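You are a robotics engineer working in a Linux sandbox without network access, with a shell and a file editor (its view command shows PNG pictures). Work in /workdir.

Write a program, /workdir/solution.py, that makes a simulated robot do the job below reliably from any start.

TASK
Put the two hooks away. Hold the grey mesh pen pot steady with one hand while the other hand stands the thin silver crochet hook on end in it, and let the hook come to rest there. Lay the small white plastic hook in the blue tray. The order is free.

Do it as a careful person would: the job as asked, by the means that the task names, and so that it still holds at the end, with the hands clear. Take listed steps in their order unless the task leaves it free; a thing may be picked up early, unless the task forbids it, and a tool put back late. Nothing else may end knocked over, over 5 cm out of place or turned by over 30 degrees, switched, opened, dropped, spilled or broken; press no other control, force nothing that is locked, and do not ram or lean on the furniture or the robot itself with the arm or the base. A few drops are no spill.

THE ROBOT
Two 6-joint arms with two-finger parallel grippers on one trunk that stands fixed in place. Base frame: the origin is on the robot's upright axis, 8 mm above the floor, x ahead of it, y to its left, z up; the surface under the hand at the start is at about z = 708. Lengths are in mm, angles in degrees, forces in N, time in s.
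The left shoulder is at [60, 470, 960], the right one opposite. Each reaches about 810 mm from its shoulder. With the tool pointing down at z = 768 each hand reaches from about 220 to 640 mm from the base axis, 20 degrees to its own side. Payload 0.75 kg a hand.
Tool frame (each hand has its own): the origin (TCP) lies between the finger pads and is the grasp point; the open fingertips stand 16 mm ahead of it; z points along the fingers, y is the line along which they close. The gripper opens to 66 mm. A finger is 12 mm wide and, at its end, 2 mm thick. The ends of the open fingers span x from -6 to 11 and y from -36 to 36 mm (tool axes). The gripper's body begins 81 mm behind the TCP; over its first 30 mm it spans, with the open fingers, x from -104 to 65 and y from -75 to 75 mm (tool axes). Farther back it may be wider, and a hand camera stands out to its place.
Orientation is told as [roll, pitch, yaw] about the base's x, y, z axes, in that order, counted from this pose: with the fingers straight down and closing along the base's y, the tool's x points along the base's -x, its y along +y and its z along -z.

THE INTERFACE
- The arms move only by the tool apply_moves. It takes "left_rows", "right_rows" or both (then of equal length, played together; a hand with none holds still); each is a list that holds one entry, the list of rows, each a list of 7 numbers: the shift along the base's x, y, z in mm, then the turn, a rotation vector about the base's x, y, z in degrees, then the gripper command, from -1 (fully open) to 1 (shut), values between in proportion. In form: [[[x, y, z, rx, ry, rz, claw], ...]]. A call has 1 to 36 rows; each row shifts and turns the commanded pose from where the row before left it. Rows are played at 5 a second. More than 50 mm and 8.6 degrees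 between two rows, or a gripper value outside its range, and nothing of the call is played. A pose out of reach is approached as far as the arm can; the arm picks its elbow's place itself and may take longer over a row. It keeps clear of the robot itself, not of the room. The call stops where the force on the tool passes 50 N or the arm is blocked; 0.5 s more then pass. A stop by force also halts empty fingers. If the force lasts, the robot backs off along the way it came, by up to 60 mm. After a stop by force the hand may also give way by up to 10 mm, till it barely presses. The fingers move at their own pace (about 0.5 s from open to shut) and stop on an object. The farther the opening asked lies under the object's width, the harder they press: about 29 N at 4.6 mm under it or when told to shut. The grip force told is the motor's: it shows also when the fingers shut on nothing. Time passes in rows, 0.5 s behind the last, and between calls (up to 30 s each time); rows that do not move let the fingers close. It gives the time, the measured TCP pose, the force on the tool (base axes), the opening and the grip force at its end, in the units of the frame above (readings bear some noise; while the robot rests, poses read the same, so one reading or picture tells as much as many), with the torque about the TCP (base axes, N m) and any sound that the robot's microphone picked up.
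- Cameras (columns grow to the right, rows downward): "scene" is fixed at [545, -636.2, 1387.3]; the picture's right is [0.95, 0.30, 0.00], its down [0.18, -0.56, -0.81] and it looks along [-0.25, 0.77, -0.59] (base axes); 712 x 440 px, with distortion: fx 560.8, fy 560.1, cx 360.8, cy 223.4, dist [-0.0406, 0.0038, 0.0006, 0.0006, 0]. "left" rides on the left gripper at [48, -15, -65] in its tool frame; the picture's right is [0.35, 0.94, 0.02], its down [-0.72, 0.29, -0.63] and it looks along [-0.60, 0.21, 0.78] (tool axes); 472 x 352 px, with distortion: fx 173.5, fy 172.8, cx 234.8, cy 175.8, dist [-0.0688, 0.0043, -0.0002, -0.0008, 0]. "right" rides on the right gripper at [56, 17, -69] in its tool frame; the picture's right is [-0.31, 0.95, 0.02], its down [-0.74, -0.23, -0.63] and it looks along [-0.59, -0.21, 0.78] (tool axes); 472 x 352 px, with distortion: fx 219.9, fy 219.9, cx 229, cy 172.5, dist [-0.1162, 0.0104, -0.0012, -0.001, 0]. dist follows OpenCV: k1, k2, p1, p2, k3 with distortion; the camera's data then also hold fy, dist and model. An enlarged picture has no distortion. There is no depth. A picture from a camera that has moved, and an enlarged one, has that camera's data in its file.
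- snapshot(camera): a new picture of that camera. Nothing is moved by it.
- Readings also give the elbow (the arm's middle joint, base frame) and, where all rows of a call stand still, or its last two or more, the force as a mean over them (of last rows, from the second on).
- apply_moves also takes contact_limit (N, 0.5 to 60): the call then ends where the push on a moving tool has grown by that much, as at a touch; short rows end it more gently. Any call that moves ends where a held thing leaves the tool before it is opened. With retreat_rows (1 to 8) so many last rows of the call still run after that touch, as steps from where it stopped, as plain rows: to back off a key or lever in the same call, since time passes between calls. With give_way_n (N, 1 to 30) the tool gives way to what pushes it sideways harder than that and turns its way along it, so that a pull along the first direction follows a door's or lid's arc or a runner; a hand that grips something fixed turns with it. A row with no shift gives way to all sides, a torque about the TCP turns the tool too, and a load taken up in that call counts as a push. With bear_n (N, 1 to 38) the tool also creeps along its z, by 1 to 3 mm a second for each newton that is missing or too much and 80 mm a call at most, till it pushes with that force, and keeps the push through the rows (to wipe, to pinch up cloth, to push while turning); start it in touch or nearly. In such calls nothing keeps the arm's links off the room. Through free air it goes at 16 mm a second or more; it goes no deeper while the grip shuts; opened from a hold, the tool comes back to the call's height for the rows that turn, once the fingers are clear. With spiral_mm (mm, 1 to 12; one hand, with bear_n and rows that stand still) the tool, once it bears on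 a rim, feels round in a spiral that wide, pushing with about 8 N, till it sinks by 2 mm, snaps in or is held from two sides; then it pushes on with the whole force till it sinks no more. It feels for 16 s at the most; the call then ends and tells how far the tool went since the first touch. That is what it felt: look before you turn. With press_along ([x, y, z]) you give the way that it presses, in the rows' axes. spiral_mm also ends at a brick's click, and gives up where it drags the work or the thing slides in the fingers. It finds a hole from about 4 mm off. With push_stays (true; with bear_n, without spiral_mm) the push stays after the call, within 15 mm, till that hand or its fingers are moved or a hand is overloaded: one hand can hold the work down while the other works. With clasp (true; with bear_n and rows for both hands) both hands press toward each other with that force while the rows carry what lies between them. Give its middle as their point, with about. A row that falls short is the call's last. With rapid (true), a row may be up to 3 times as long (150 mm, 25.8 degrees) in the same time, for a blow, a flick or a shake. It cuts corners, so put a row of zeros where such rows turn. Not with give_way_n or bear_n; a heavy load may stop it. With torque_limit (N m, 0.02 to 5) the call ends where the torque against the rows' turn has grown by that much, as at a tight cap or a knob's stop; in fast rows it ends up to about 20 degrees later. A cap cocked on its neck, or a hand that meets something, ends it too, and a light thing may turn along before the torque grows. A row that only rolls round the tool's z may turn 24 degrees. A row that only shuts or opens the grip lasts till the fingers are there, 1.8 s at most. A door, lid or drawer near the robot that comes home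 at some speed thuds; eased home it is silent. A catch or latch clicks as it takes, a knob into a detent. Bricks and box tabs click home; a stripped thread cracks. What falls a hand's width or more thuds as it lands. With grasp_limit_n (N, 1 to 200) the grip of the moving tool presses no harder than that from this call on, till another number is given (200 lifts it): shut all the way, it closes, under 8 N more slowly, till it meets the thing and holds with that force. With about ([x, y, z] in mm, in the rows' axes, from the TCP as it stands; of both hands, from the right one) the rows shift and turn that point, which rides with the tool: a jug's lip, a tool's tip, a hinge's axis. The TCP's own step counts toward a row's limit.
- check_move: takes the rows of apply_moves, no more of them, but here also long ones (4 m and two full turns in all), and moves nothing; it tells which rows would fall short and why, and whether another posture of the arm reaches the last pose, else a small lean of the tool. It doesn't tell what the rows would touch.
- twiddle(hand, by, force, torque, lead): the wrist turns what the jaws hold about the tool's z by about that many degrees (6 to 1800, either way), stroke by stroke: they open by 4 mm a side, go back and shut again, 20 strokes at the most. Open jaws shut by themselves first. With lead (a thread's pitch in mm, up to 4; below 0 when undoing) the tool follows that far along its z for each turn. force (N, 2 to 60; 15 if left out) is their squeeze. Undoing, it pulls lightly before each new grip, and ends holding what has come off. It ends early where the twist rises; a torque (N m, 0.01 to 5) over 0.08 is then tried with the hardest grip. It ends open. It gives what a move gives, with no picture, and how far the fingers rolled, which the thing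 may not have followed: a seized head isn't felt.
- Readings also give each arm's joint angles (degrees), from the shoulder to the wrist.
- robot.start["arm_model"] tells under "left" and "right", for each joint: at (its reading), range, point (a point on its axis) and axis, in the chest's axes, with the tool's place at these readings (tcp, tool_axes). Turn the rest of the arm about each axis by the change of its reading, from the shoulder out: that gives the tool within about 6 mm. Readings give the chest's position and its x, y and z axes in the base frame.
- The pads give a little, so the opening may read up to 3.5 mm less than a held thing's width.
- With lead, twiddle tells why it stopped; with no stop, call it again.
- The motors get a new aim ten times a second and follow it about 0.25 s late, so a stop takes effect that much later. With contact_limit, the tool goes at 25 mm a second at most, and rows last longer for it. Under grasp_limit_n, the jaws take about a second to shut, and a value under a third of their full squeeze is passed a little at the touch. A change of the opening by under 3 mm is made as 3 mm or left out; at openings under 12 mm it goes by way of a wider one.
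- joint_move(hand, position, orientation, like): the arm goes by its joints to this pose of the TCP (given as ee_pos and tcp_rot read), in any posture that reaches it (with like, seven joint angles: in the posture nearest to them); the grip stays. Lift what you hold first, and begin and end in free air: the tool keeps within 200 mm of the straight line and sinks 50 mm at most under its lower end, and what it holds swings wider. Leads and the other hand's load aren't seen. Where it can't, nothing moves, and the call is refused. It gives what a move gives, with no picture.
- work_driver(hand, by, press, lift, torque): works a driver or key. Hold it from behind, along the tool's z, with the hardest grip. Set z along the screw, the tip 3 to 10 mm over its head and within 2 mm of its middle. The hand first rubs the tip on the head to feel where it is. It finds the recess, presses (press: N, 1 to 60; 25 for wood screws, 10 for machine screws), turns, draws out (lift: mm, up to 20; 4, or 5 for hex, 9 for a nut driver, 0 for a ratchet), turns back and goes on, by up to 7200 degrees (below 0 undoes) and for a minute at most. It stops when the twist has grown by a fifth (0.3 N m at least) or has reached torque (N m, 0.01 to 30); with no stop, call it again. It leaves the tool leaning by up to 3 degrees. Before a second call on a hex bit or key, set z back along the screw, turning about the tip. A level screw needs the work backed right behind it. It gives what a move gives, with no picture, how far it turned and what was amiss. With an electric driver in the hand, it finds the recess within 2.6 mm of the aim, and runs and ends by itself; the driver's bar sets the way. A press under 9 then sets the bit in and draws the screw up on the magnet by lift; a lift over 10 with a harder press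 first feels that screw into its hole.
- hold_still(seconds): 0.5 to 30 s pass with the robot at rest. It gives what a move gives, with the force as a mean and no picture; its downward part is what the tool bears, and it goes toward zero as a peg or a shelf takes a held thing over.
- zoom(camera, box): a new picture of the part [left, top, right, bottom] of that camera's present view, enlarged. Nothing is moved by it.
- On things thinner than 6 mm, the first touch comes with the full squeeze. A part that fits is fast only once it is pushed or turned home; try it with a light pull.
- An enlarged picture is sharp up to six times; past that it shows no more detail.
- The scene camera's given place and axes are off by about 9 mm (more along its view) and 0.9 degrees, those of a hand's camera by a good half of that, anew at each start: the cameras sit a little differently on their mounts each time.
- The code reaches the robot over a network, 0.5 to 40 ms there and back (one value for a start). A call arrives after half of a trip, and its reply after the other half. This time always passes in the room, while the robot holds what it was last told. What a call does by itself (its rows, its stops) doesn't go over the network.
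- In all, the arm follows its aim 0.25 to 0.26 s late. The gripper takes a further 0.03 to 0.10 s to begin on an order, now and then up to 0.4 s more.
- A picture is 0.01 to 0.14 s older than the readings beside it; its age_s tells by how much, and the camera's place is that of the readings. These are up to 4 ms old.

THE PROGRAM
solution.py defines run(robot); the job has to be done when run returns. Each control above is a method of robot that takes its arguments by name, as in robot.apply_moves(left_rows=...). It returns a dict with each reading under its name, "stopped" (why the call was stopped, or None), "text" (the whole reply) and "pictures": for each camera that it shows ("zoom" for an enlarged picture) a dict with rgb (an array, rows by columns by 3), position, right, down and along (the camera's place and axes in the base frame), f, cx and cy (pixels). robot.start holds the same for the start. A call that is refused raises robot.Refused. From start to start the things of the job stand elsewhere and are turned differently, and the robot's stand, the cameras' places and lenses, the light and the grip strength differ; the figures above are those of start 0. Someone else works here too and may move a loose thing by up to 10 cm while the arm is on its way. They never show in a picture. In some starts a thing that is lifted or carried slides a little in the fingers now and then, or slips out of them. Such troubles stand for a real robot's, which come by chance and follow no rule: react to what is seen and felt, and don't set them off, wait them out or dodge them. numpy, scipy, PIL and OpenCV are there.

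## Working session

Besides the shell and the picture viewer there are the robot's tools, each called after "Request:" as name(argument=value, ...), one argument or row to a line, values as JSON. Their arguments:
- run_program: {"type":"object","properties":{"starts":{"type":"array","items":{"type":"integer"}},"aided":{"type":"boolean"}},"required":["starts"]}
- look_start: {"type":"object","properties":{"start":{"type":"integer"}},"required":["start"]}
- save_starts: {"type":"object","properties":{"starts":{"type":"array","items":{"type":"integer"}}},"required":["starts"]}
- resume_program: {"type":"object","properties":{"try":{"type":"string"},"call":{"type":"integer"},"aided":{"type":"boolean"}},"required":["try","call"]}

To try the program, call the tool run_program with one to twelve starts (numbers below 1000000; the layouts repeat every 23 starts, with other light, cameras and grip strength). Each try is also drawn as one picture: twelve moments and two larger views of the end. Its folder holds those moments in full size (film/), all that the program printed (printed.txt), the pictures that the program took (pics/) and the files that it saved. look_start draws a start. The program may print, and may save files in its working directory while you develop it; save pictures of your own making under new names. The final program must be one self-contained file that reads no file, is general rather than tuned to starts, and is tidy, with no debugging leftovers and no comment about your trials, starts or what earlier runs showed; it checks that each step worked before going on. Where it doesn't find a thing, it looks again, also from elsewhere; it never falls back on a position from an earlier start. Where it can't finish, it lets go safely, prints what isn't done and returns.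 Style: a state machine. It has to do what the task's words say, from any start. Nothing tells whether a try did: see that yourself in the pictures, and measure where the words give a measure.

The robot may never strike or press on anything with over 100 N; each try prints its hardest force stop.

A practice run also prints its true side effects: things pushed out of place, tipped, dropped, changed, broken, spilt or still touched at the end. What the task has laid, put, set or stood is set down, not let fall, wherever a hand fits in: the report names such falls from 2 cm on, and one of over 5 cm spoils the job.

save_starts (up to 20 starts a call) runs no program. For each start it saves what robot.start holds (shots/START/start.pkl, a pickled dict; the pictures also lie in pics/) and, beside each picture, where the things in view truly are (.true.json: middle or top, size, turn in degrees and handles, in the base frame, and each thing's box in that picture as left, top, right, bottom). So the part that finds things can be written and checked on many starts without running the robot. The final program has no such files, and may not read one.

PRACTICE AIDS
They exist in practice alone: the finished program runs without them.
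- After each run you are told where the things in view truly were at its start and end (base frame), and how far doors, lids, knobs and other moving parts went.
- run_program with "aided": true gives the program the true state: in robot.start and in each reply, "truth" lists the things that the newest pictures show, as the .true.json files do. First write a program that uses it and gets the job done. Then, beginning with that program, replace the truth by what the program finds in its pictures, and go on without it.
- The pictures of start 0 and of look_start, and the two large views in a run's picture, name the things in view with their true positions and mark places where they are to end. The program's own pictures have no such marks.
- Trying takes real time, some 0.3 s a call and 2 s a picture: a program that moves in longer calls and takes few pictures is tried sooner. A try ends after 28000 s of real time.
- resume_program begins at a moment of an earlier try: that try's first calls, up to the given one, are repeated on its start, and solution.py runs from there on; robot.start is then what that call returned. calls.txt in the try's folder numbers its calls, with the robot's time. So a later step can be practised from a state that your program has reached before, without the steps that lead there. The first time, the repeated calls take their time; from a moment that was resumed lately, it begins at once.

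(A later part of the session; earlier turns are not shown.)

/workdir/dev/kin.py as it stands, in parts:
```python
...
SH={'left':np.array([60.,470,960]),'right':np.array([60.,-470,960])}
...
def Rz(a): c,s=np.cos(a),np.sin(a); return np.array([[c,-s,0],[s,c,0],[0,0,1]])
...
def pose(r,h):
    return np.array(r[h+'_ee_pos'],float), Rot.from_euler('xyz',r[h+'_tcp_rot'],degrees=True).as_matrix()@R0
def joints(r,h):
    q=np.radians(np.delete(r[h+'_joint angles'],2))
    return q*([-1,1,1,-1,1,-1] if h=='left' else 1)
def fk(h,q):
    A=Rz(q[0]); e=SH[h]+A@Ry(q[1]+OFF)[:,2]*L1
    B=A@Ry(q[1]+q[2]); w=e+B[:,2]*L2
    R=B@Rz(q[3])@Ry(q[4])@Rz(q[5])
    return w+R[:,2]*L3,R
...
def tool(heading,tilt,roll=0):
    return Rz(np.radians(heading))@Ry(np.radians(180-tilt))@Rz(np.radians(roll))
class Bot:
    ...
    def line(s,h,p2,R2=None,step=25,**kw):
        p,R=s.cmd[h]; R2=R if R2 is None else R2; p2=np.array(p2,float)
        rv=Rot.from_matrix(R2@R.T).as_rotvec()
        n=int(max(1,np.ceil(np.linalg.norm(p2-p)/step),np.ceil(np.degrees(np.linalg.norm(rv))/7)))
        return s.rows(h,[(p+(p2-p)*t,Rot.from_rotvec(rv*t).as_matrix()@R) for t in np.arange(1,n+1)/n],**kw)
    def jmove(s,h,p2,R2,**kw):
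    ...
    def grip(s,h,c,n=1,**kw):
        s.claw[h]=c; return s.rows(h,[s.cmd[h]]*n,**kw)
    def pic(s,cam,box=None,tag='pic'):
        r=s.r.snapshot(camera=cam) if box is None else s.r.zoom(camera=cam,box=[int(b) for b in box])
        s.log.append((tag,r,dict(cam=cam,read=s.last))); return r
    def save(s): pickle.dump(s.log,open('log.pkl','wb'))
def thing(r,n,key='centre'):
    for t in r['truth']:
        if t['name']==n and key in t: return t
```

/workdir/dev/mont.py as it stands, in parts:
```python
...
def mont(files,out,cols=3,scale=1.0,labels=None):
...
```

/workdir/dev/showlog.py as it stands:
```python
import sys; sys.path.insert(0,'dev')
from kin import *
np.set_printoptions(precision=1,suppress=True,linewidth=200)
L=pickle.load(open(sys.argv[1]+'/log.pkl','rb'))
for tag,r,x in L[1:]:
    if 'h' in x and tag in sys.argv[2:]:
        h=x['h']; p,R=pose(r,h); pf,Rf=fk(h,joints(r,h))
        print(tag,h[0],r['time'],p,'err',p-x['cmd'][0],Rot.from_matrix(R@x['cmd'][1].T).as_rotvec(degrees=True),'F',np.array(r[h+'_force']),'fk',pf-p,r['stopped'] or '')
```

```bash
cd /workdir; python3 dev/showlog.py runs/005_start19 down | cut -c1-200 | awk 'NR%2==0'; python3 dev/showlog.py runs/005_start7 down | cut -c1-100 | awk 'NR%2==0'
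cat > dev/ov.py <<'E'
import sys; sys.path.insert(0,'dev')
from kin import *; import cv2; from mont import mont
def proj(p,X):
    d=np.asarray(X,float)-p['position']; z=np.maximum(d@p['along'],1)
    return np.stack([p['cx']+p['f']*(d@p['right'])/z, p['cy']+p['f']*(d@p['down'])/z],-1)
def curves(st):
    C=[]
    t=thing(st,'blue parts tray'); a,b,h=np.array(t['size'])/2
    C.append(np.array([[a,b,h],[a,-b,h],[-a,-b,h],[-a,b,h],[a,b,h]])@Rz(np.radians(t['yaw'])).T+t['centre'])
    t=thing(st,'pen pot'); a,b,h=np.array(t['size'])/2; th=np.linspace(0,6.283,40)
    for z in(h,-h): C.append(np.c_[a*np.cos(th),a*np.sin(th),z+0*th]+t['centre'])
    t=thing(st,'crochet hook'); u=Rz(np.radians(t['yaw']+120))[:,0]*h*1.28
    C.append(np.array([u,-u])+t['centre'])
    t=thing(st,'white printed hook'); a,b,h=np.array(t['size'])/2
    C.append(np.array([[-a,b,h],[-a,b,-h],[a,b,-h],[a,-b,-h],[-a,-b,-h],[-a,-b,h],[-a,b,h]])@Rz(np.radians(t['yaw'])).T+t['centre'])
    return C
if __name__=='__main__':
    ims=[]
    for d in sys.argv[1:]:
        L=pickle.load(open(d+'/log.pkl','rb')); C=curves(L[0][1])
        for tag,r,x in [l for l in L if l[0]=='cal'][1::6]:
            p=r['pictures']['zoom']; im=p['rgb'][...,::-1].copy()
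            for c in C: cv2.polylines(im,[proj(p,c).astype(np.int32)],False,(0,0,255),1)
            ims.append(im)
    mont(ims,'tmp/m.png',4)
E
python3 dev/ov.py runs/005_start*
```

```text
down l 122.3 [374.5 338.3 778.7] err [ 0.5 -1.7  5.7] [-0.1 -0.4 -0.2] F [ 1.5 -0.4  6.6] fk [0.3 0.  0.3] 
down l 123.7 [374.2 338.6 773. ] err [ 0.2 -1.4  6. ] [-0.2 -0.5 -0.2] F [ 3.1 -1.8  4.9] fk [-0.  -0.   0.3] 
down l 125.1 [374.5 338.5 765.6] err [ 0.5 -1.5  4.6] [-0.2 -0.5 -0.2] F [ 3.5 -0.6  6.2] fk [-0.1 -0.   0. ] 
down l 126.5 [373.8 338.8 759.1] err [-0.2 -1.2  4.1] [-0.1 -0.4 -0.2] F [ 2.3 -1.1  5.2] fk [-0.4  0.1 -0.3] 
down l 127.9 [373.7 338.8 753.6] err [-0.3 -1.2  4.6] [-0.1 -0.5 -0.2] F [ 1.5 -0.8  5.4] fk [-0.1  0.2  0.2] 
down l 129.3 [373.7 338.9 751.9] err [-0.3 -1.1  8.9] [-0.2 -0.5 -0.5] F [-4.2  0.4 21. ] fk [-0.1  0.1  0.2] 
down l 130.7 [374.  338.9 751.6] err [ 0.  -1.1 14.6] [-0.2 -0.6 -0.5] F [-5.1  2.7 40.6] fk [-0.2 -0.2 -0.1] 
down l 132.3 [373.5 338.9 752. ] err [-0.5 -1.1 21. ] [-0.2 -0.6 -0.4] F [ 2.3 -2.2  5.7] fk [ 0.3 -0.2  0.1] stopped in row 1 (left hand): the force on the tool passed its limit at 50 N (the readings
down l 135.4 [492.7 208.9 863. ] err [-1.3 -0.1  5. ] [-0.3 -0.7 -0.1] F [ 4.2 -2.2  5.8] fk [ 0.3  
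down l 136.8 [492.7 209.1 856.7] err [-1.3  0.1  4.7] [-0.2 -0.7 -0.1] F [ 5.3 -3.2  5.7] fk [ 0.1  
down l 138.2 [493.  208.8 850. ] err [-1.  -0.2  4. ] [-0.3 -0.7 -0.1] F [ 4.6 -2.5  4.9] fk [0.1 0.
down l 139.7 [493.1 208.8 844.3] err [-0.9 -0.2  4.3] [-0.2 -0.7 -0.1] F [ 4.5 -2.3  5.2] fk [-0.   
down l 141.1 [493.3 208.7 838.7] err [-0.7 -0.3  4.7] [-0.3 -0.7 -0.1] F [ 4.8 -2.8  5.2] fk [ 0.5 -
down l 142.5 [493.7 208.7 837.7] err [-0.3 -0.3  9.7] [-0.3 -0.8 -0.1] F [ 8.7 -6.7 15.5] fk [ 0.3 -
down l 143.9 [493.7 208.7 837.8] err [-0.3 -0.3 15.8] [-0.5 -1.2 -0. ] F [ 6.  -4.  21.8] fk [ 0.2 -
down l 145.3 [493.9 208.5 837.8] err [-0.1 -0.5 21.8] [-0.6 -1.4  0.1] F [ 1.3 -2.1 29.3] fk [-0.2 -
```

View /workdir/tmp/m.png

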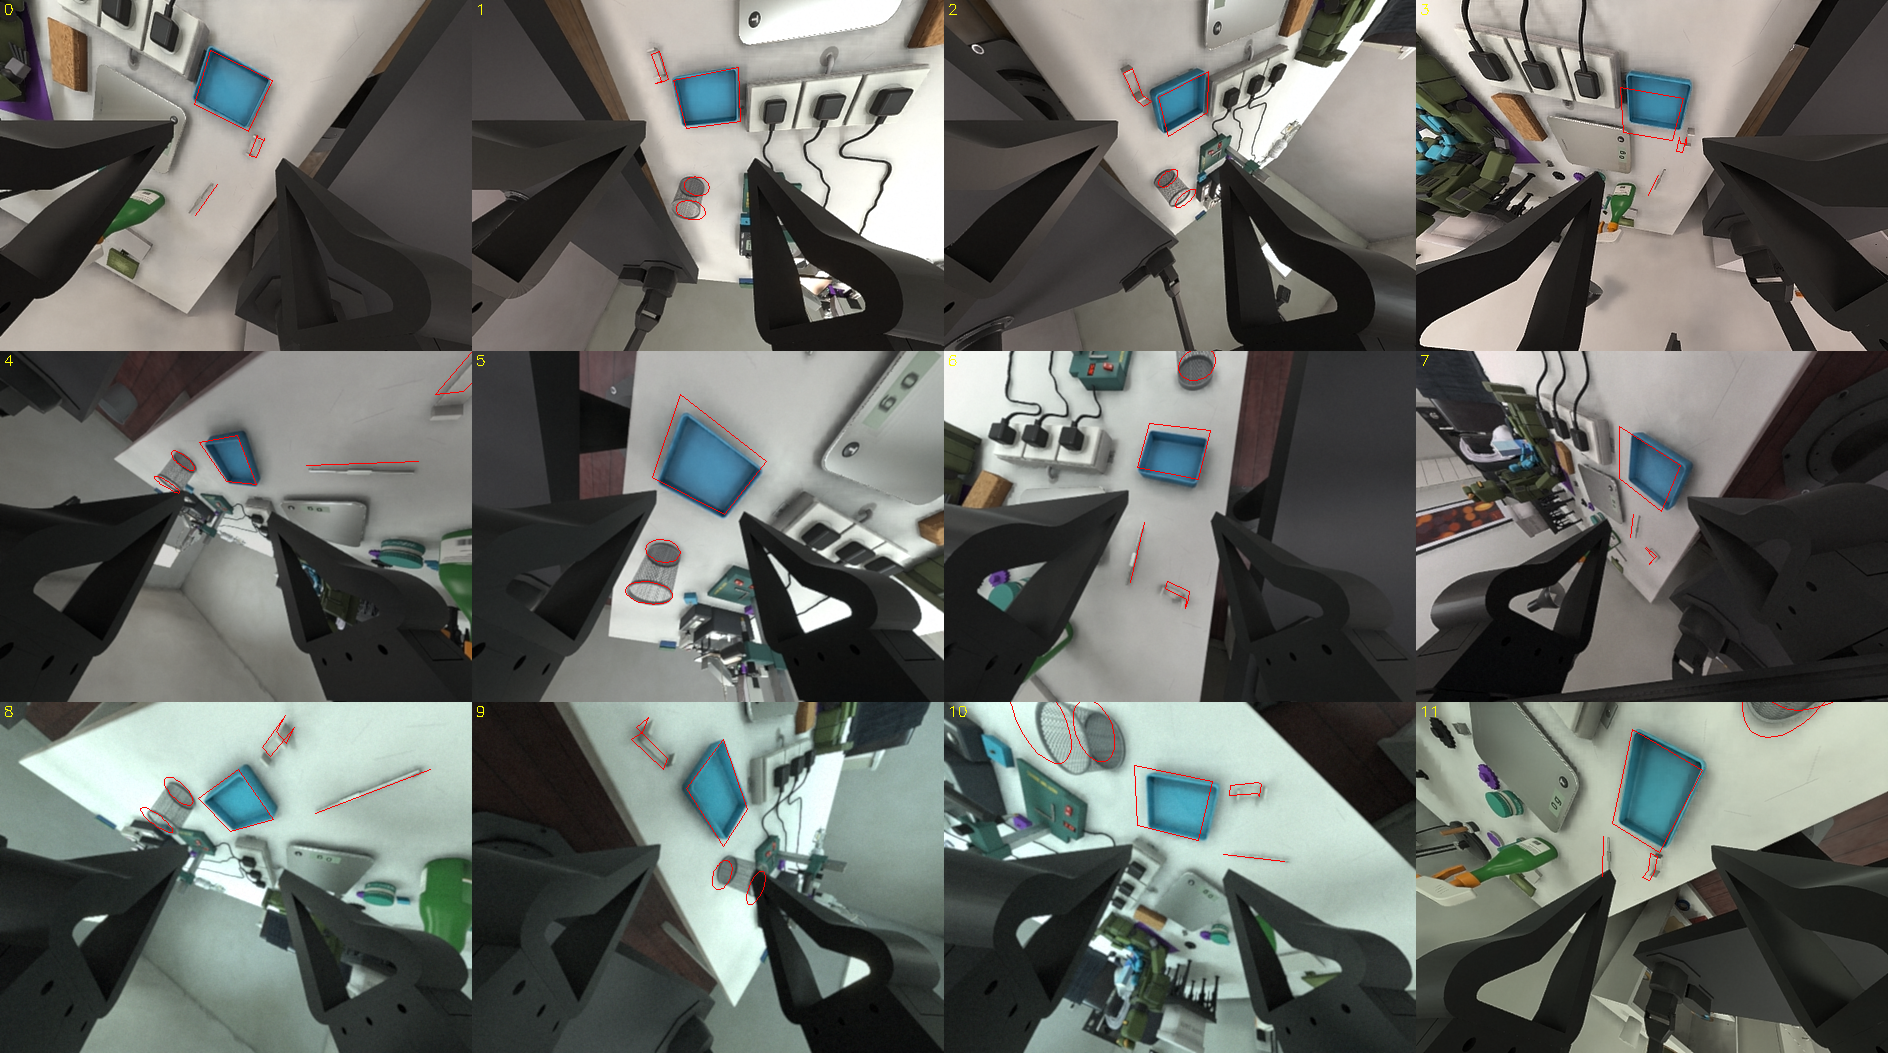

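```bash
cd /workdir; cat > dev/cal1.py <<'E'
import sys; sys.path.insert(0,'dev')
from kin import *; import cv2; from ov import proj
from scipy.optimize import least_squares
np.set_printoptions(precision=2,suppress=True,linewidth=200)
A=np.linspace(0,2*np.pi,32,endpoint=False); N=np.c_[np.cos(A),np.sin(A)]
def traypts(t,rad=0.065,tap=0):
    a,b,h=np.array(t['size'])/2; r=rad*2*a; P=[]
    for k,(i,j) in enumerate(((1,1),(-1,1),(-1,-1),(1,-1))):
        for th in np.linspace(0,np.pi/2,6)+k*np.pi/2:
            for z,tp in(h,0),(-h,tap): P.append([i*(a-r-tp)+r*np.cos(th),j*(b-r-tp)+r*np.sin(th),z])
    return np.array(P)@Rz(np.radians(t['yaw'])).T+t['centre']
def meas(p,t):
    im=cv2.resize(p['rgb'].astype(np.float32),None,fx=3,fy=3,interpolation=cv2.INTER_LINEAR)
    s=(im[...,2]-im[...,0])/(im[...,2]+im[...,0]+20)
    m=(s>0.17).astype(np.uint8); n,lab,st,ce=cv2.connectedComponentsWithStats(m)
    c=proj(p,t['centre'])*3
    k=[i for i in range(1,n) if st[i,4]>4000 and np.linalg.norm(ce[i]-c)<90]
    if not k: return None
    mm=(lab==k[0]).astype(np.uint8)
    ring=cv2.dilate(mm,np.ones((13,13)))>mm
    if (im[ring].max(1)<60).mean()>0.02: return None
    y,x=np.nonzero(mm); P=(np.c_[x,y]+0.5)/3-0.5
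    if P.min()<1: return None
    return (P@N.T).max(0)
def load(d,h):
    L=pickle.load(open(d+'/log.pkl','rb')); t=thing(L[0][1],'blue parts tray'); V=[]
    for tag,r,x in L:
        if tag=='cal' and x['cam']==h:
            p=r['pictures']['zoom']; m=meas(p,t)
            if m is not None: V.append((p,m,pose(x['read'],h),joints(x['read'],h)))
    return t,V
def rv(v): return Rot.from_rotvec(np.radians(v)).as_matrix()
def res(x,h,t,V,use):
    X=traypts(t,0.065,x[19]); out=[]
    for p,m,(tp,tR),q in V:
        C=np.c_[p['right'],p['down'],p['along']]; cp=tR.T@(p['position']-tp); cR=tR.T@C
        p0,Ra=fk(h,q); p1,Rb=fk(h,q+np.radians(x[0:6])*use[0])
        R=rv(x[12:15]*use[2])@Rb@Ra.T@tR; pp=tp+p1-p0+x[15:18]*use[2]
        R=R@rv(x[6:9]*use[1]); Cw=R@cR
        P=dict(p,position=pp+R@(cp+x[9:12]),right=Cw[:,0],down=Cw[:,1],along=Cw[:,2])
        out.append((proj(P,X)@N.T).max(0)+x[18]-m)
    return np.r_[np.concatenate(out),x*0.05]
if __name__=='__main__':
  for d in sys.argv[1:]:
    for h in('left','right'):
        t,V=load(d,h); print(d,h,len(V),'raw',np.sqrt(np.mean(res(np.zeros(20),h,t,V,(0,0,0))[:-20]**2)).round(2))
        for use in((1,0,0),(0,1,0),(1,1,0),(0,1,1)):
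            s=least_squares(res,np.zeros(20),args=(h,t,V,use)); x=s.x
            print('  ',use,np.sqrt(np.mean(s.fun[:-20]**2)).round(2),'dq',x[:6],'toolrot',x[6:9],'camt',x[9:12],'w',x[12:18],x[18:])
E
python3 dev/cal1.py runs/005_start*
```

```text
runs/005_start19 left 6 raw 3.22
   (1, 0, 0) 0.37 dq [-0.23 -0.09 -0.08  0.42  0.31 -2.69] toolrot [ 0.  0. -0.] camt [-2.74  6.1   2.76] w [ 0. -0. -0. -0.  0.  0.] [-0.36  2.17]
   (0, 1, 0) 0.97 dq [0. 0. 0. 0. 0. 0.] toolrot [-0.38  0.46 -2.14] camt [-3.56  4.03  2.22] w [ 0.  0. -0.  0.  0.  0.] [-0.45  1.94]
   (1, 1, 0) 0.37 dq [-0.23 -0.08 -0.08  0.42  0.31 -3.21] toolrot [-0.05 -0.06  0.53] camt [-2.52  5.89  2.84] w [-0. -0.  0.  0.  0. -0.] [-0.36  2.22]
   (0, 1, 1) 0.56 dq [0. 0. 0. 0. 0. 0.] toolrot [-0.4   1.44 -3.1 ] camt [-7.67  4.49  3.93] w [-0.61  0.88 -1.02  2.83  3.39  1.69] [-0.47  2.06]Traceback (most recent call last):
  File "/workdir/dev/cal1.py", line 46, in <module>
    t,V=load(d,h); print(d,h,len(V),'raw',np.sqrt(np.mean(res(np.zeros(20),h,t,V,(0,0,0))[:-20]**2)).round(2))
                                                          ~~~^^^^^^^^^^^^^^^^^^^^^^^^^^^^
  File "/workdir/dev/cal1.py", line 42, in res
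    return np.r_[np.concatenate(out),x*0.05]
                 ~~~~~~~~~~~~~~^^^^^
ValueError: need at least one array to concatenate
```

```bash
cd /workdir; python3 - <<'E'
s=open('dev/cal1.py').read()
s=s.replace("""    if (im[ring].max(1)<60).mean()>0.02: return None
""","")
s=s.replace("m=(s>0.17).astype(np.uint8);","m=((s>0.17)&(im[...,2]>50)).astype(np.uint8);")
s=s.replace("""    return (P@N.T).max(0)""","""    dark=cv2.dilate((im.max(2)<55).astype(np.uint8),np.ones((19,19)))
    j=(P@N.T).argmax(0); out=(P@N.T).max(0); out[dark[y[j],x[j]]>0]=np.nan
    return out""")
s=s.replace("out.append((proj(P,X)@N.T).max(0)+x[18]-m)","out.append(((proj(P,X)@N.T).max(0)+x[18]-m)[~np.isnan(m)])")
s=s.replace("np.linalg.norm(ce[i]-c)<90","np.linalg.norm(ce[i]-c)<120")
s=s.replace("t,V=load(d,h); print","t,V=load(d,h)\n        if not V: continue\n        print")
open('dev/cal1.py','w').write(s)
E
python3 dev/cal1.py runs/005_start*
```

```text
runs/005_start19 left 16 raw 4.18
   (1, 0, 0) 0.34 dq [-0.23  0.26 -0.38  0.51  0.46 -2.69] toolrot [0. 0. 0.] camt [-3.18  6.13  0.88] w [ 0. -0. -0.  0. -0.  0.] [-0.14  2.32]
   (0, 1, 0) 1.17 dq [0. 0. 0. 0. 0. 0.] toolrot [ 0.03  0.03 -2.53] camt [-3.17  6.44  2.48] w [-0.  0.  0.  0.  0.  0.] [-0.37  1.79]
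   (1, 1, 0) 0.34 dq [-0.23  0.26 -0.38  0.51  0.47 -1.02] toolrot [-0.11 -0.01 -1.66] camt [-3.16  5.75  0.92] w [ 0. -0.  0.  0.  0.  0.] [-0.15  2.33]
   (0, 1, 1) 0.58 dq [0. 0. 0. 0. 0. 0.] toolrot [-0.15  0.15 -3.3 ] camt [-3.76  5.48  6.54] w [ 0.89 -0.03 -0.97  0.29 -1.11  4.88] [-0.31  2.79]
runs/005_start19 right 8 raw 11.38
   (1, 0, 0) 0.31 dq [ 1.11  0.13  0.09 -1.98 -2.    2.28] toolrot [-0.  0. -0.] camt [-9.05 -7.48  2.6 ] w [ 0. -0.  0.  0.  0.  0.] [-0.76  0.95]
   (0, 1, 0) 3.85 dq [0. 0. 0. 0. 0. 0.] toolrot [ 6.11 -0.15 -0.46] camt [  -9.62    9.17 -102.05] w [ 0.  0.  0. -0.  0. -0.] [ 5.01 -7.52]
   (1, 1, 0) 0.24 dq [ 1.18 -0.07  0.2  -2.08 -1.9   3.8 ] toolrot [ 0.28 -0.75 -1.31] camt [-6.33 -6.06  5.61] w [-0. -0.  0.  0.  0.  0.] [-0.8   1.36]
   (0, 1, 1) 0.88 dq [0. 0. 0. 0. 0. 0.] toolrot [ 0.08 -0.9   8.64] camt [-7.4  -7.48 -6.22] w [ -0.47  -5.96   6.78  -6.56  12.29 -13.29] [-0.76  2.21]
runs/005_start2 left 16 raw 5.25
   (1, 0, 0) 0.26 dq [ 1.08 -0.15 -0.04 -1.74  1.27  0.81] toolrot [ 0. -0.  0.] camt [4.99 0.96 0.37] w [-0. -0. -0.  0.  0.  0.] [-0.78  1.91]
   (0, 1, 0) 3.18 dq [0. 0. 0. 0. 0. 0.] toolrot [-3.25 -1.36  0.47] camt [ 11.03 -10.79   8.2 ] w [ 0.  0. -0. -0.  0.  0.] [-1.91  4.51]
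   (1, 1, 0) 0.26 dq [ 1.08 -0.13 -0.08 -1.73  1.29  3.59] toolrot [-0.19  0.01 -2.77] camt [4.96 0.28 0.6 ] w [-0. -0.  0. -0.  0.  0.] [-0.8   1.96]
   (0, 1, 1) 1.07 dq [0. 0. 0. 0. 0. 0.] toolrot [-0.83 -0.37  0.68] camt [ 5.98 -1.99 13.26] w [-0.42  3.35  0.86  4.44  5.14 13.53] [-0.93  4.24]
runs/005_start2 right 8 raw 5.85
   (1, 0, 0) 0.38 dq [ 0.57 -0.62  0.66 -2.76  0.74  2.34] toolrot [0. 0. 0.] camt [ 0.72 -4.07 -4.28] w [-0. -0. -0.  0. -0.  0.] [-1.39  0.34]
   (0, 1, 0) 4.23 dq [0. 0. 0. 0. 0. 0.] toolrot [2.44 5.11 2.7 ] camt [-21.78   4.02  27.82] w [ 0.  0.  0.  0. -0.  0.] [-5.17  1.84]
   (1, 1, 0) 0.37 dq [ 0.57 -0.57  0.59 -2.77  0.78 -4.2 ] toolrot [ 0.01 -0.19  6.54] camt [ 1.55 -4.07 -4.3 ] w [-0. -0. -0. -0. -0.  0.] [-1.4   0.37]
   (0, 1, 1) 0.8 dq [0. 0. 0. 0. 0. 0.] toolrot [-0.1   0.19  7.78] camt [ 1.76 -3.83 12.89] w [ -5.09  -5.56   4.38 -13.25  -4.19  13.84] [-1.99 -0.63]
runs/005_start7 left 16 raw 6.38
   (1, 0, 0) 0.46 dq [-0.59 -0.34  0.46  0.64 -1.55  1.21] toolrot [-0. -0.  0.] camt [ 6.95 -9.03 -5.86] w [-0. -0.  0. -0.  0.  0.] [-1.    1.49]
   (0, 1, 0) 2.88 dq [0. 0. 0. 0. 0. 0.] toolrot [-0.99 -1.61  2.23] camt [ 13.82 -15.88 -10.14] w [0. 0. 0. 0. 0. 0.] [-3.18 -7.7 ]
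   (1, 1, 0) 0.43 dq [-0.6  -0.37  0.49  0.67 -1.59  1.04] toolrot [0.33 0.47 0.15] camt [ 5.03 -7.7  -6.64] w [-0.  0.  0. -0. -0.  0.] [-0.86  1.7 ]
   (0, 1, 1) 1.43 dq [0. 0. 0. 0. 0. 0.] toolrot [-0.27 -0.61  1.44] camt [  8.17 -10.02 -22.44] w [ -1.55  -1.76  -0.87   2.9   -4.03 -11.64] [-0.19  2.44]
runs/005_start7 right 8 raw 3.91
   (1, 0, 0) 0.78 dq [ 0.61  0.4  -0.24 -0.99 -0.92  3.68] toolrot [-0. -0.  0.] camt [-3.36 -2.21  1.72] w [ 0.  0. -0.  0.  0.  0.] [-1.72  0.66]
   (0, 1, 0) 3.32 dq [0. 0. 0. 0. 0. 0.] toolrot [-1.29 -1.2   1.35] camt [  1.84  -5.39 -11.31] w [-0.  0.  0.  0.  0.  0.] [-0.2  -0.88]
   (1, 1, 0) 0.76 dq [  0.6    0.45  -0.3   -0.97  -0.89 -11.03] toolrot [-0.26 -0.43 14.71] camt [-1.74 -3.59  1.45] w [ 0.  0. -0. -0.  0.  0.] [-1.68  0.73]
   (0, 1, 1) 1.29 dq [0. 0. 0. 0. 0. 0.] toolrot [ 0.66 -0.67  5.46] camt [ -1.57   0.34 -20.86] w [  0.02  -3.72   1.81  -2.25   9.14 -16.28] [-0.05  1.29]
```

```bash
cd /workdir; cat dev/kin.py > solution.py; cat >> solution.py <<'E'
np.set_printoptions(precision=1,suppress=True,linewidth=200)
def proj(p,X):
    d=np.array(X)-p['position']; z=d@p['along']
    return np.array([p['cx']+p['f']*(d@p['right'])/z, p['cy']+p['f']*(d@p['down'])/z]),p['f']/z
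def look(b,X,rad,tag):
    c,k=proj(b.r.start['pictures']['scene'],X); w=rad*k
    return b.pic('scene',np.clip([c[0]-w*1.6,c[1]-w,c[0]+w*1.6,c[1]+w],0,[712,440,712,440]),tag=tag)
def touch(b,h):
    for k in range(25):
        z=pose(b.last,h)[0][2]
        b.line(h,b.cmd[h][0]-[0,0,2.5],tag='down')
        if z-pose(b.last,h)[0][2]<0.9: break
def run(robot):
    b=Bot(robot); out=open('out.txt','w')
    def say(*a): print(*a,file=out)
    pot=thing(robot.start,'pen pot'); H=pot['size'][2]; zt=pot['foot_top_z'][0]
    try:
        b.jmove('right',np.array([300.,-400,1120]),tool(0,0))
        h='left'
        for al,g in((0,0.33),(20,0.33),(35,0.33)):
            rod=thing(b.pic('scene'),'crochet hook'); c=np.array(rod['centre']); a=(rod['yaw']+120+90)%180-90
            u=Rz(np.radians(a))[:,0]; R=tool(a,-al)
            p=c+u*1.28*H*g-R@[0,0,13]
            b.claw[h]=0.2
            b.jmove(h,p+[0,0,100],R); b.line(h,p+[0,0,20],step=15)
            b.pic(h,[100,30,372,230],tag='hand')
            touch(b,h); say('touch',al,pose(b.last,h)[0]-[0,0,zt],b.last['left_force'])
            b.grip(h,1); say('gap',b.last['left_finger_gap'],b.last['left_gripper_force'])
            look(b,c,60,'g'); b.pic(h,[100,30,372,230],tag='hand')
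            low=b.cmd[h]
            b.line(h,low[0]+[0,0,60],step=10); r=look(b,c+[0,0,40],60,'g'); say(b.last['left_finger_gap'],b.last['stopped'],thing(r,'crochet hook'))
            b.line(h,low[0]+[0,0,160],step=15)
            b.jmove(h,np.array([380,180,zt+190]),tool(-45,90-al)); r=look(b,pose(b.last,h)[0]-[0,0,30],90,'g')
            t=thing(r,'crochet hook'); tp,tR=pose(b.last,h); say(b.last['left_finger_gap'],b.last['stopped'],t, t and tR.T@(t['centre']-tp))
            b.pic(h,[0,0,472,352],tag='hand')
            if al==0: look(b,tp-tR[:,2]*100,190,'body')
            b.last=robot.hold_still(seconds=20); r=b.pic('scene'); t=thing(r,'crochet hook'); say('later',t and tR.T@(t['centre']-tp))
            b.jmove(h,low[0]+[0,0,160],R); b.line(h,low[0]+[0,0,20],step=15); b.line(h,low[0]+[0,0,2],step=4); b.grip(h,0.2); b.line(h,low[0]+[0,0,150])
        h='right'; pc=np.array(pot['centre']); hd=60
        R=tool(hd,45); n=R[:,1]*-1
        p=pc+n*(0.41*H-2)+[0,0,H/2-10]
        b.claw[h]=0
        b.jmove(h,p+[0,0,90]-R[:,2]*20,R); b.line(h,p+[0,0,0],step=10); say('pot',pose(b.last,h)[0]-p)
        look(b,pc+[0,0,30],90,'p')
        b.grip(h,1,grasp_limit_n=7); r=look(b,pc+[0,0,30],90,'p'); say(b.last['right_finger_gap'],b.last['right_gripper_force'],thing(r,'pen pot'))
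        b.pic(h,[0,0,472,352],tag='p'); tp,tR=pose(b.last,h); look(b,tp-tR[:,2]*100,190,'body')
        b.grip(h,0); b.line(h,p+[0,0,90]-R[:,2]*20,step=10); say(thing(b.pic('scene'),'pen pot'))
    finally: b.save(); out.close()
E
```

```text
(no output)
```

Request:
run_program(
  starts=[3],
  aided=true,
)

```text
start 3: the program ran to its end; ended at 191 s after 110 calls; force stops 0; side effects: none; picture: runs/006_start3/film.png
truly, at the start (base frame, mm): pen pot middle [369.0, -120.0, 873.0], turned 8.0 degrees; crochet hook middle [350.0, 376.0, 821.0], turned -61.0 degrees; pot top [369.0, -120.0, 822.0], turned 8.0 degrees; white printed hook middle [337.0, 157.0, 835.0], turned 132.0 degrees; blue parts tray top [476.0, 144.0, 822.0], turned -165.0 degrees; press heater switch middle [586.0, -77.0, 854.0], turned to -12.0 degrees (shut -12.0, open 12.0); blue parts tray middle [475.0, 144.0, 833.0], turned -75.0 degrees; press cord middle [611.0, 24.0, 839.0]; press handle middle [664.0, -157.0, 970.0], slid to -0.0 (shut 0.0, open 48.0); press plug middle [595.0, 133.0, 863.0], turned 4.0 degrees; insert press middle [652.0, -137.0, 933.0], turned 4.0 degrees; kitchen scale tare button middle [542.0, 268.0, 838.0], slid to -0.0 (shut 0.0, open 2.0); blue mounting block middle [591.0, -270.0, 829.0], turned 4.0 degrees; dryer plug middle [691.0, 139.0, 863.0], turned 4.0 degrees
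truly, at the end (base frame, mm): pen pot middle [375.0, -126.0, 873.0], turned 9.0 degrees; crochet hook middle [342.0, 380.0, 821.0], turned -64.0 degrees; pot top [375.0, -126.0, 822.0], turned 9.0 degrees; white printed hook middle [337.0, 157.0, 835.0], turned 132.0 degrees; blue parts tray top [476.0, 144.0, 822.0], turned -165.0 degrees; plate cleaner bottle middle [556.0, 556.0, 938.0], turned -168.0 degrees; press heater switch middle [586.0, -77.0, 854.0], turned to -12.0 degrees (shut -12.0, open 12.0); kitchen scale tare button middle [542.0, 268.0, 838.0], slid to -0.0 (shut 0.0, open 2.0); press handle middle [664.0, -157.0, 970.0], slid to -0.0 (shut 0.0, open 48.0); blue mounting block middle [591.0, -270.0, 829.0], turned 4.0 degrees; lid middle [640.0, 502.0, 861.0], turned -73.0 degrees; insert press middle [652.0, -137.0, 933.0], turned 4.0 degrees; kitchen scale middle [629.0, 334.0, 828.0], turned -86.0 degrees; bed glue pot middle [640.0, 502.0, 841.0], turned -73.0 degrees; press cord middle [611.0, 24.0, 839.0]; blue parts tray middle [475.0, 144.0, 833.0], turned -75.0 degrees
truly, parts that move: press heater switch turns from -12 (shut) to 12 (open) degrees: -12 at the start, -12 to -12 on the way, -12 at the end; press handle slides from 0 (shut) to 48 (open) mm: -0 at the start, -0 to -0 on the way, -0 at the end; kitchen scale tare button slides from 0 (shut) to 2 (open) mm: -0 at the start, -0 to -0 on the way, -0 at the end; dryer heat dial turns from 0 (shut) to 90 (open) degrees: 0 at the start, 0 to 0 on the way, 0 at the end
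```

```bash
cd /workdir; d=$(ls -d runs/* | tail -1); cat $d/out.txt; cat > dev/tags.py <<'E'
import sys,pickle; sys.path.insert(0,'dev'); from mont import mont
L=pickle.load(open(sys.argv[1]+'/log.pkl','rb'))
mont([list(r['pictures'].values())[0]['rgb'][...,::-1].copy() for t,r,x in L if t in sys.argv[5:]],sys.argv[2],int(sys.argv[3]),float(sys.argv[4]))
E
python3 dev/tags.py $d tmp/m.png 3 0.85 g; python3 dev/tags.py $d tmp/m2.png 3 0.85 p body;  python3 dev/tags.py $d tmp/m3.png 3 0.8 hand
```

```text
touch 0 [373.6 416.   16. ] [2.4, -0.7, 20.6]
gap 4.4 31.2
4.4 None {'name': 'crochet hook', 'centre': [342.0, 379.0, 864.0], 'size': [72.0, 123.0, 6.0], 'yaw': -62.0, 'tilt': 2, 'foot_top_z': [858.0, 869.0]}
4.4 None {'name': 'crochet hook', 'centre': [384.0, 164.0, 967.0], 'size': [72.0, 123.0, 6.0], 'yaw': -139.0, 'tilt': 89, 'foot_top_z': [896.0, 1038.0]} [49.5 -8.7 14.2]
later [50.5 -8.  13.4]
touch 20 [374.5 422.   17.1] [2.1, 1.7, 10.9]
gap 4.4 31.3
4.4 None {'name': 'crochet hook', 'centre': [338.0, 379.0, 866.0], 'size': [72.0, 123.0, 6.0], 'yaw': -63.0, 'tilt': 2, 'foot_top_z': [860.0, 871.0]}
4.4 None {'name': 'crochet hook', 'centre': [385.0, 166.0, 949.0], 'size': [72.0, 123.0, 6.0], 'yaw': -139.0, 'tilt': 87, 'foot_top_z': [878.0, 1021.0]} [46.9 -6.4 31.4]
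later [46.9 -6.4 31.4]
touch 35 [373.8 426.   16. ] [2.1, 1.8, 10.9]
gap 4.4 31.1
4.4 None {'name': 'crochet hook', 'centre': [336.0, 380.0, 865.0], 'size': [72.0, 123.0, 6.0], 'yaw': -63.0, 'tilt': 2, 'foot_top_z': [859.0, 870.0]}
4.4 None {'name': 'crochet hook', 'centre': [385.0, 171.0, 943.0], 'size': [72.0, 123.0, 6.0], 'yaw': -139.0, 'tilt': 86, 'foot_top_z': [872.0, 1015.0]} [40.7 -2.8 42.4]
later [39.9 -2.8 41.8]
pot [-1.2 -1.6  9.9]
5.4 6.2 {'name': 'pen pot', 'centre': [375.0, -126.0, 873.0], 'size': [90.0, 90.0, 110.0], 'yaw': 9.0, 'tilt': 1, 'foot_top_z': [818.0, 929.0]}
{'name': 'pen pot', 'centre': [375.0, -126.0, 873.0], 'size': [90.0, 90.0, 110.0], 'yaw': 9.0, 'tilt': 0, 'foot_top_z': [818.0, 928.0]}
```

View /workdir/tmp/m.png

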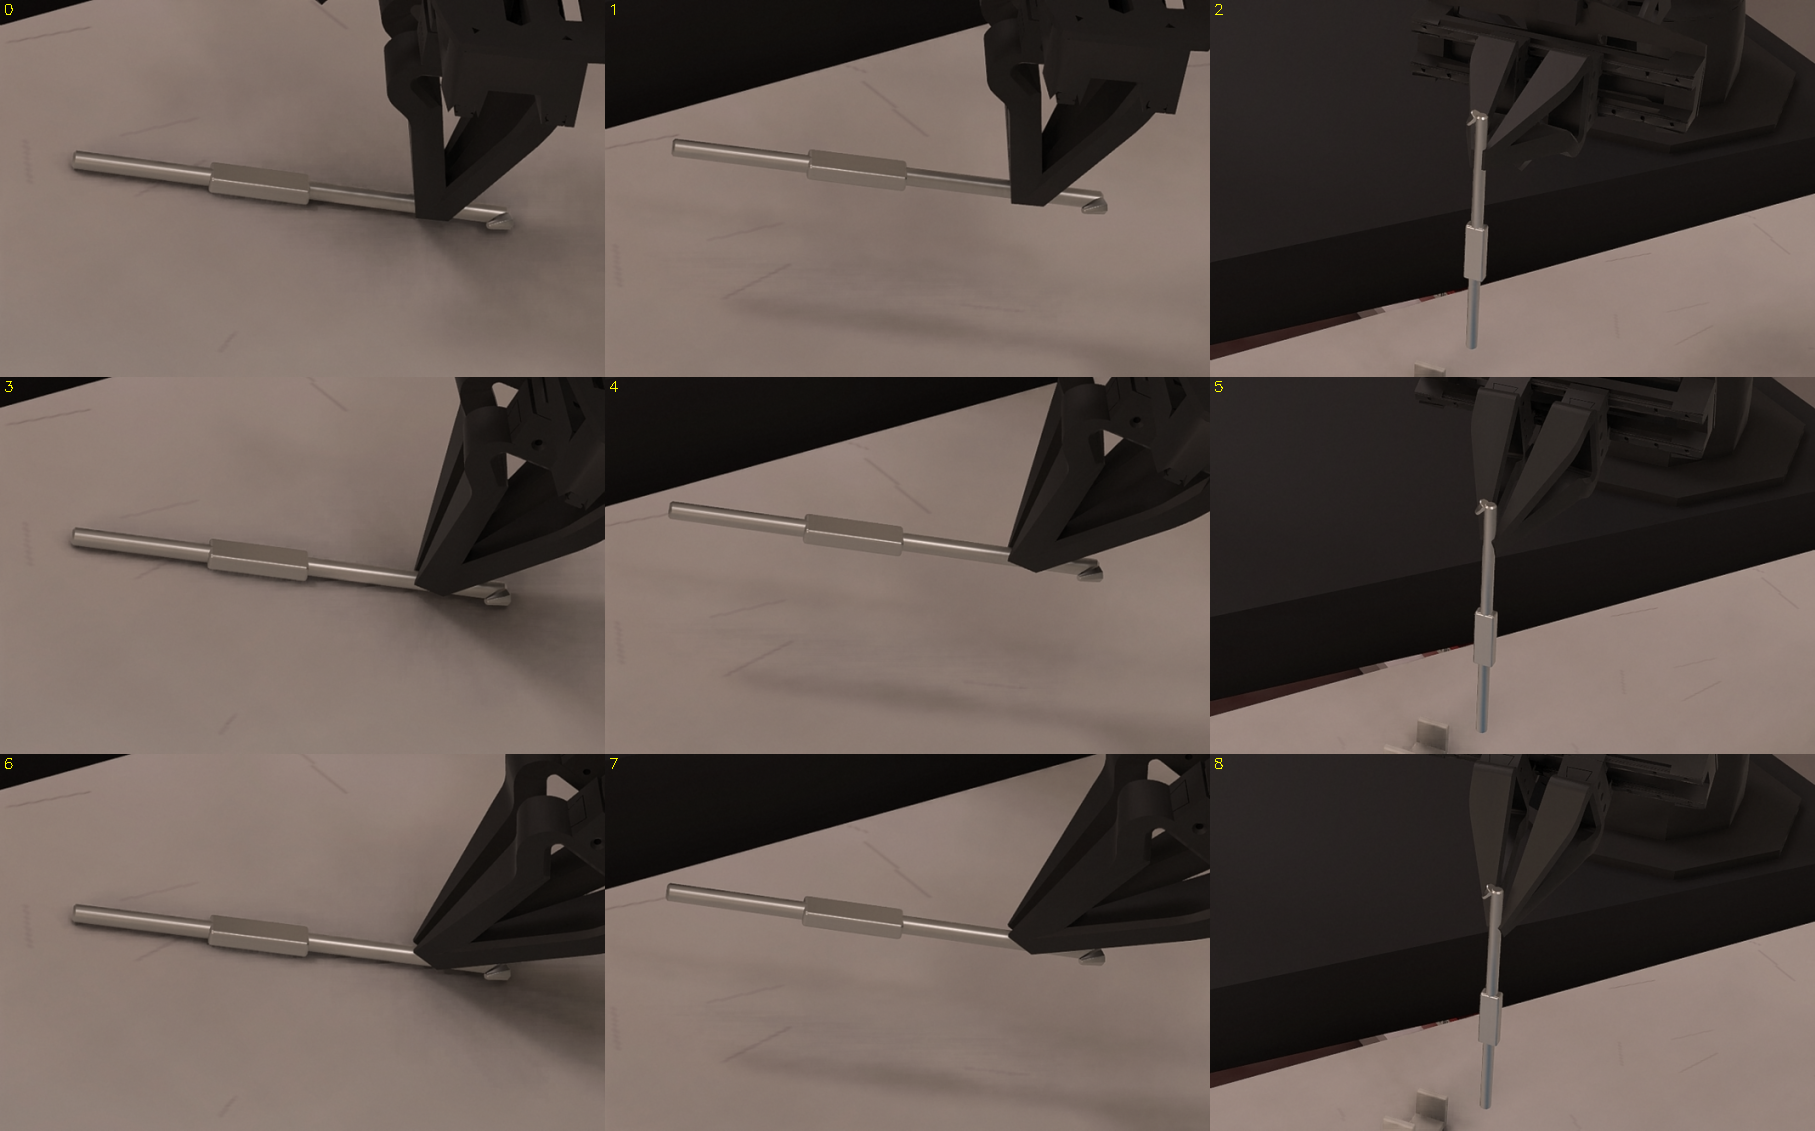

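View /workdir/tmp/m2.png

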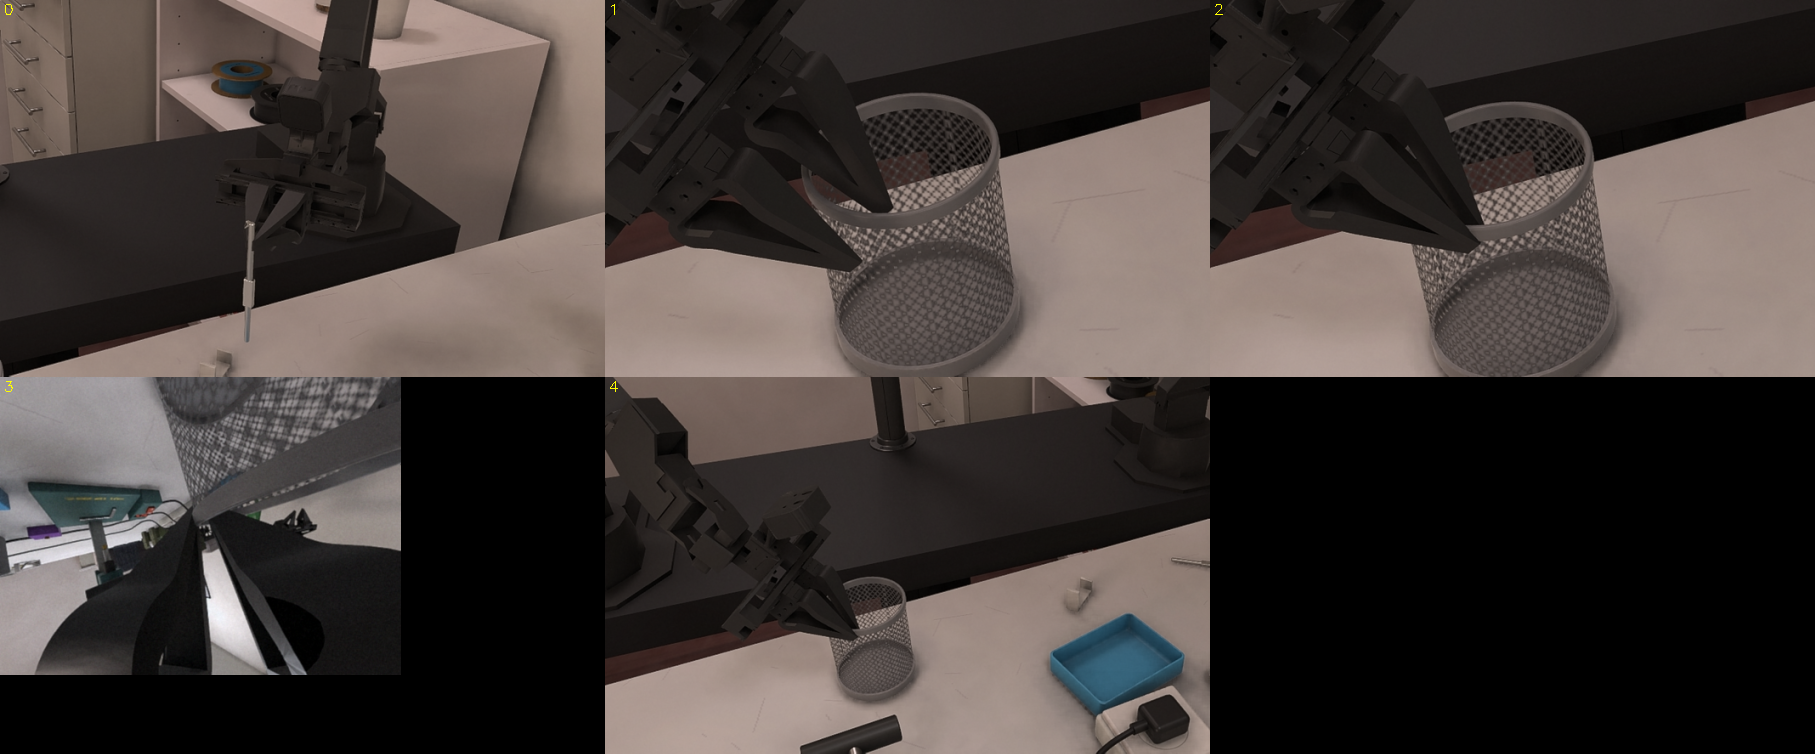

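```bash
cd /workdir; df -h . | tail -1; cat > dev/t1.py <<'E'
import sys; sys.path.insert(0,'dev')
from kin import *; import cv2; from mont import mont; from ov import proj
def back(p,uv,z):
    K=np.array([[p['f'],0,p['cx']],[0,p['fy'],p['cy']],[0,0,1]]); x,y=cv2.undistortPoints(np.array([[uv]],float),K,p['dist'])[0,0]
    d=p['right']*x+p['down']*y+p['along']; return (p['position']+d*(z-p['position'][2])/d[2]).round()
for s,pts in((7,[(193,152),(703,228)]),(4,[((1088-605)/.85,(622-374)/.85),((1201-605)/.85,(562-374)/.85),((836-605)/.85,(449-374)/.85)]),(19,[((1126-605)/.85,(937-748)/.85),((860-605)/.85,(850-748)/.85)])):
    p=pickle.load(open(f'shots/{s}/start.pkl','rb'))['pictures']['scene']; print([back(p,u,833) for u in pts])
def spheres(g,cam):
    S=[]
    for sg in(1,-1):
        for x,y,z,r in((0,1,10,6),(-4,3,-1,10),(-10,7,-19,16),(-14,12,-42,24),(-20,14,-68,32)): S.append((x,sg*(g+y),z,r))
        S+=[(-15,sg*52,-92,30),(-15,sg*20,-95,34)]
    S+=[(-82,0,-106,34),(-45,0,-115,30),(0,0,-135,38),(-15,0,-170,42),(0,0,-200,38),(*cam,20)]
    return np.array(S,float)
ims=[]
for s in(3,8,15,14,16,2):
    d=pickle.load(open(f'shots/{s}/start.pkl','rb')); p=d['pictures']['scene']
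    K=np.array([[p['f'],0,p['cx']],[0,p['fy'],p['cy']],[0,0,1]])
    im=(255*(cv2.undistort(p['rgb'][...,::-1].copy(),K,p['dist'])/255)**0.5).astype(np.uint8)
    for h in SH:
        tp,R=pose(d,h); S=spheres(33,R.T@(d['pictures'][h]['position']-tp)); X=S[:,:3]@R.T+tp
        for u,x,r in zip(proj(p,X),X,S[:,3]): cv2.circle(im,tuple(u.astype(int)),int(r*p['f']/((x-p['position'])@p['along'])),(0,255,0),1)
    ims.append(im[:280])
mont(ims,'tmp/m.png',2,1.2)
C=[]
for s in range(40):
    d=pickle.load(open(f'shots/{s}/start.pkl','rb'))
    for h in SH:
        tp,R=pose(d,h); p=d['pictures'][h]; C.append(np.r_[R.T@(p['position']-tp),R.T@p['along'],p['f']]*([1,-1,1,1,-1,1,1] if h=='right' else 1))
print(np.min(C,0).round(2),np.max(C,0).round(2))
E
python3 dev/t1.py
```

```text
/dev/vda        252G  1.6G   80G   2% /
[array([ 163., -601.,  833.]), array([143., 594., 833.])]
[array([176., 588., 833.]), array([-213.,  610.,  833.]), array([ 183., -583.,  833.])]
[array([158., 612., 833.]), array([-185.,    1.,  833.])]
[ 4.376e+01 -1.977e+01 -6.934e+01 -6.500e-01  7.000e-02  7.500e-01
  1.451e+02] [ 5.788e+01 -5.010e+00 -6.283e+01 -5.000e-01  2.300e-01  8.500e-01
  2.609e+02]
```

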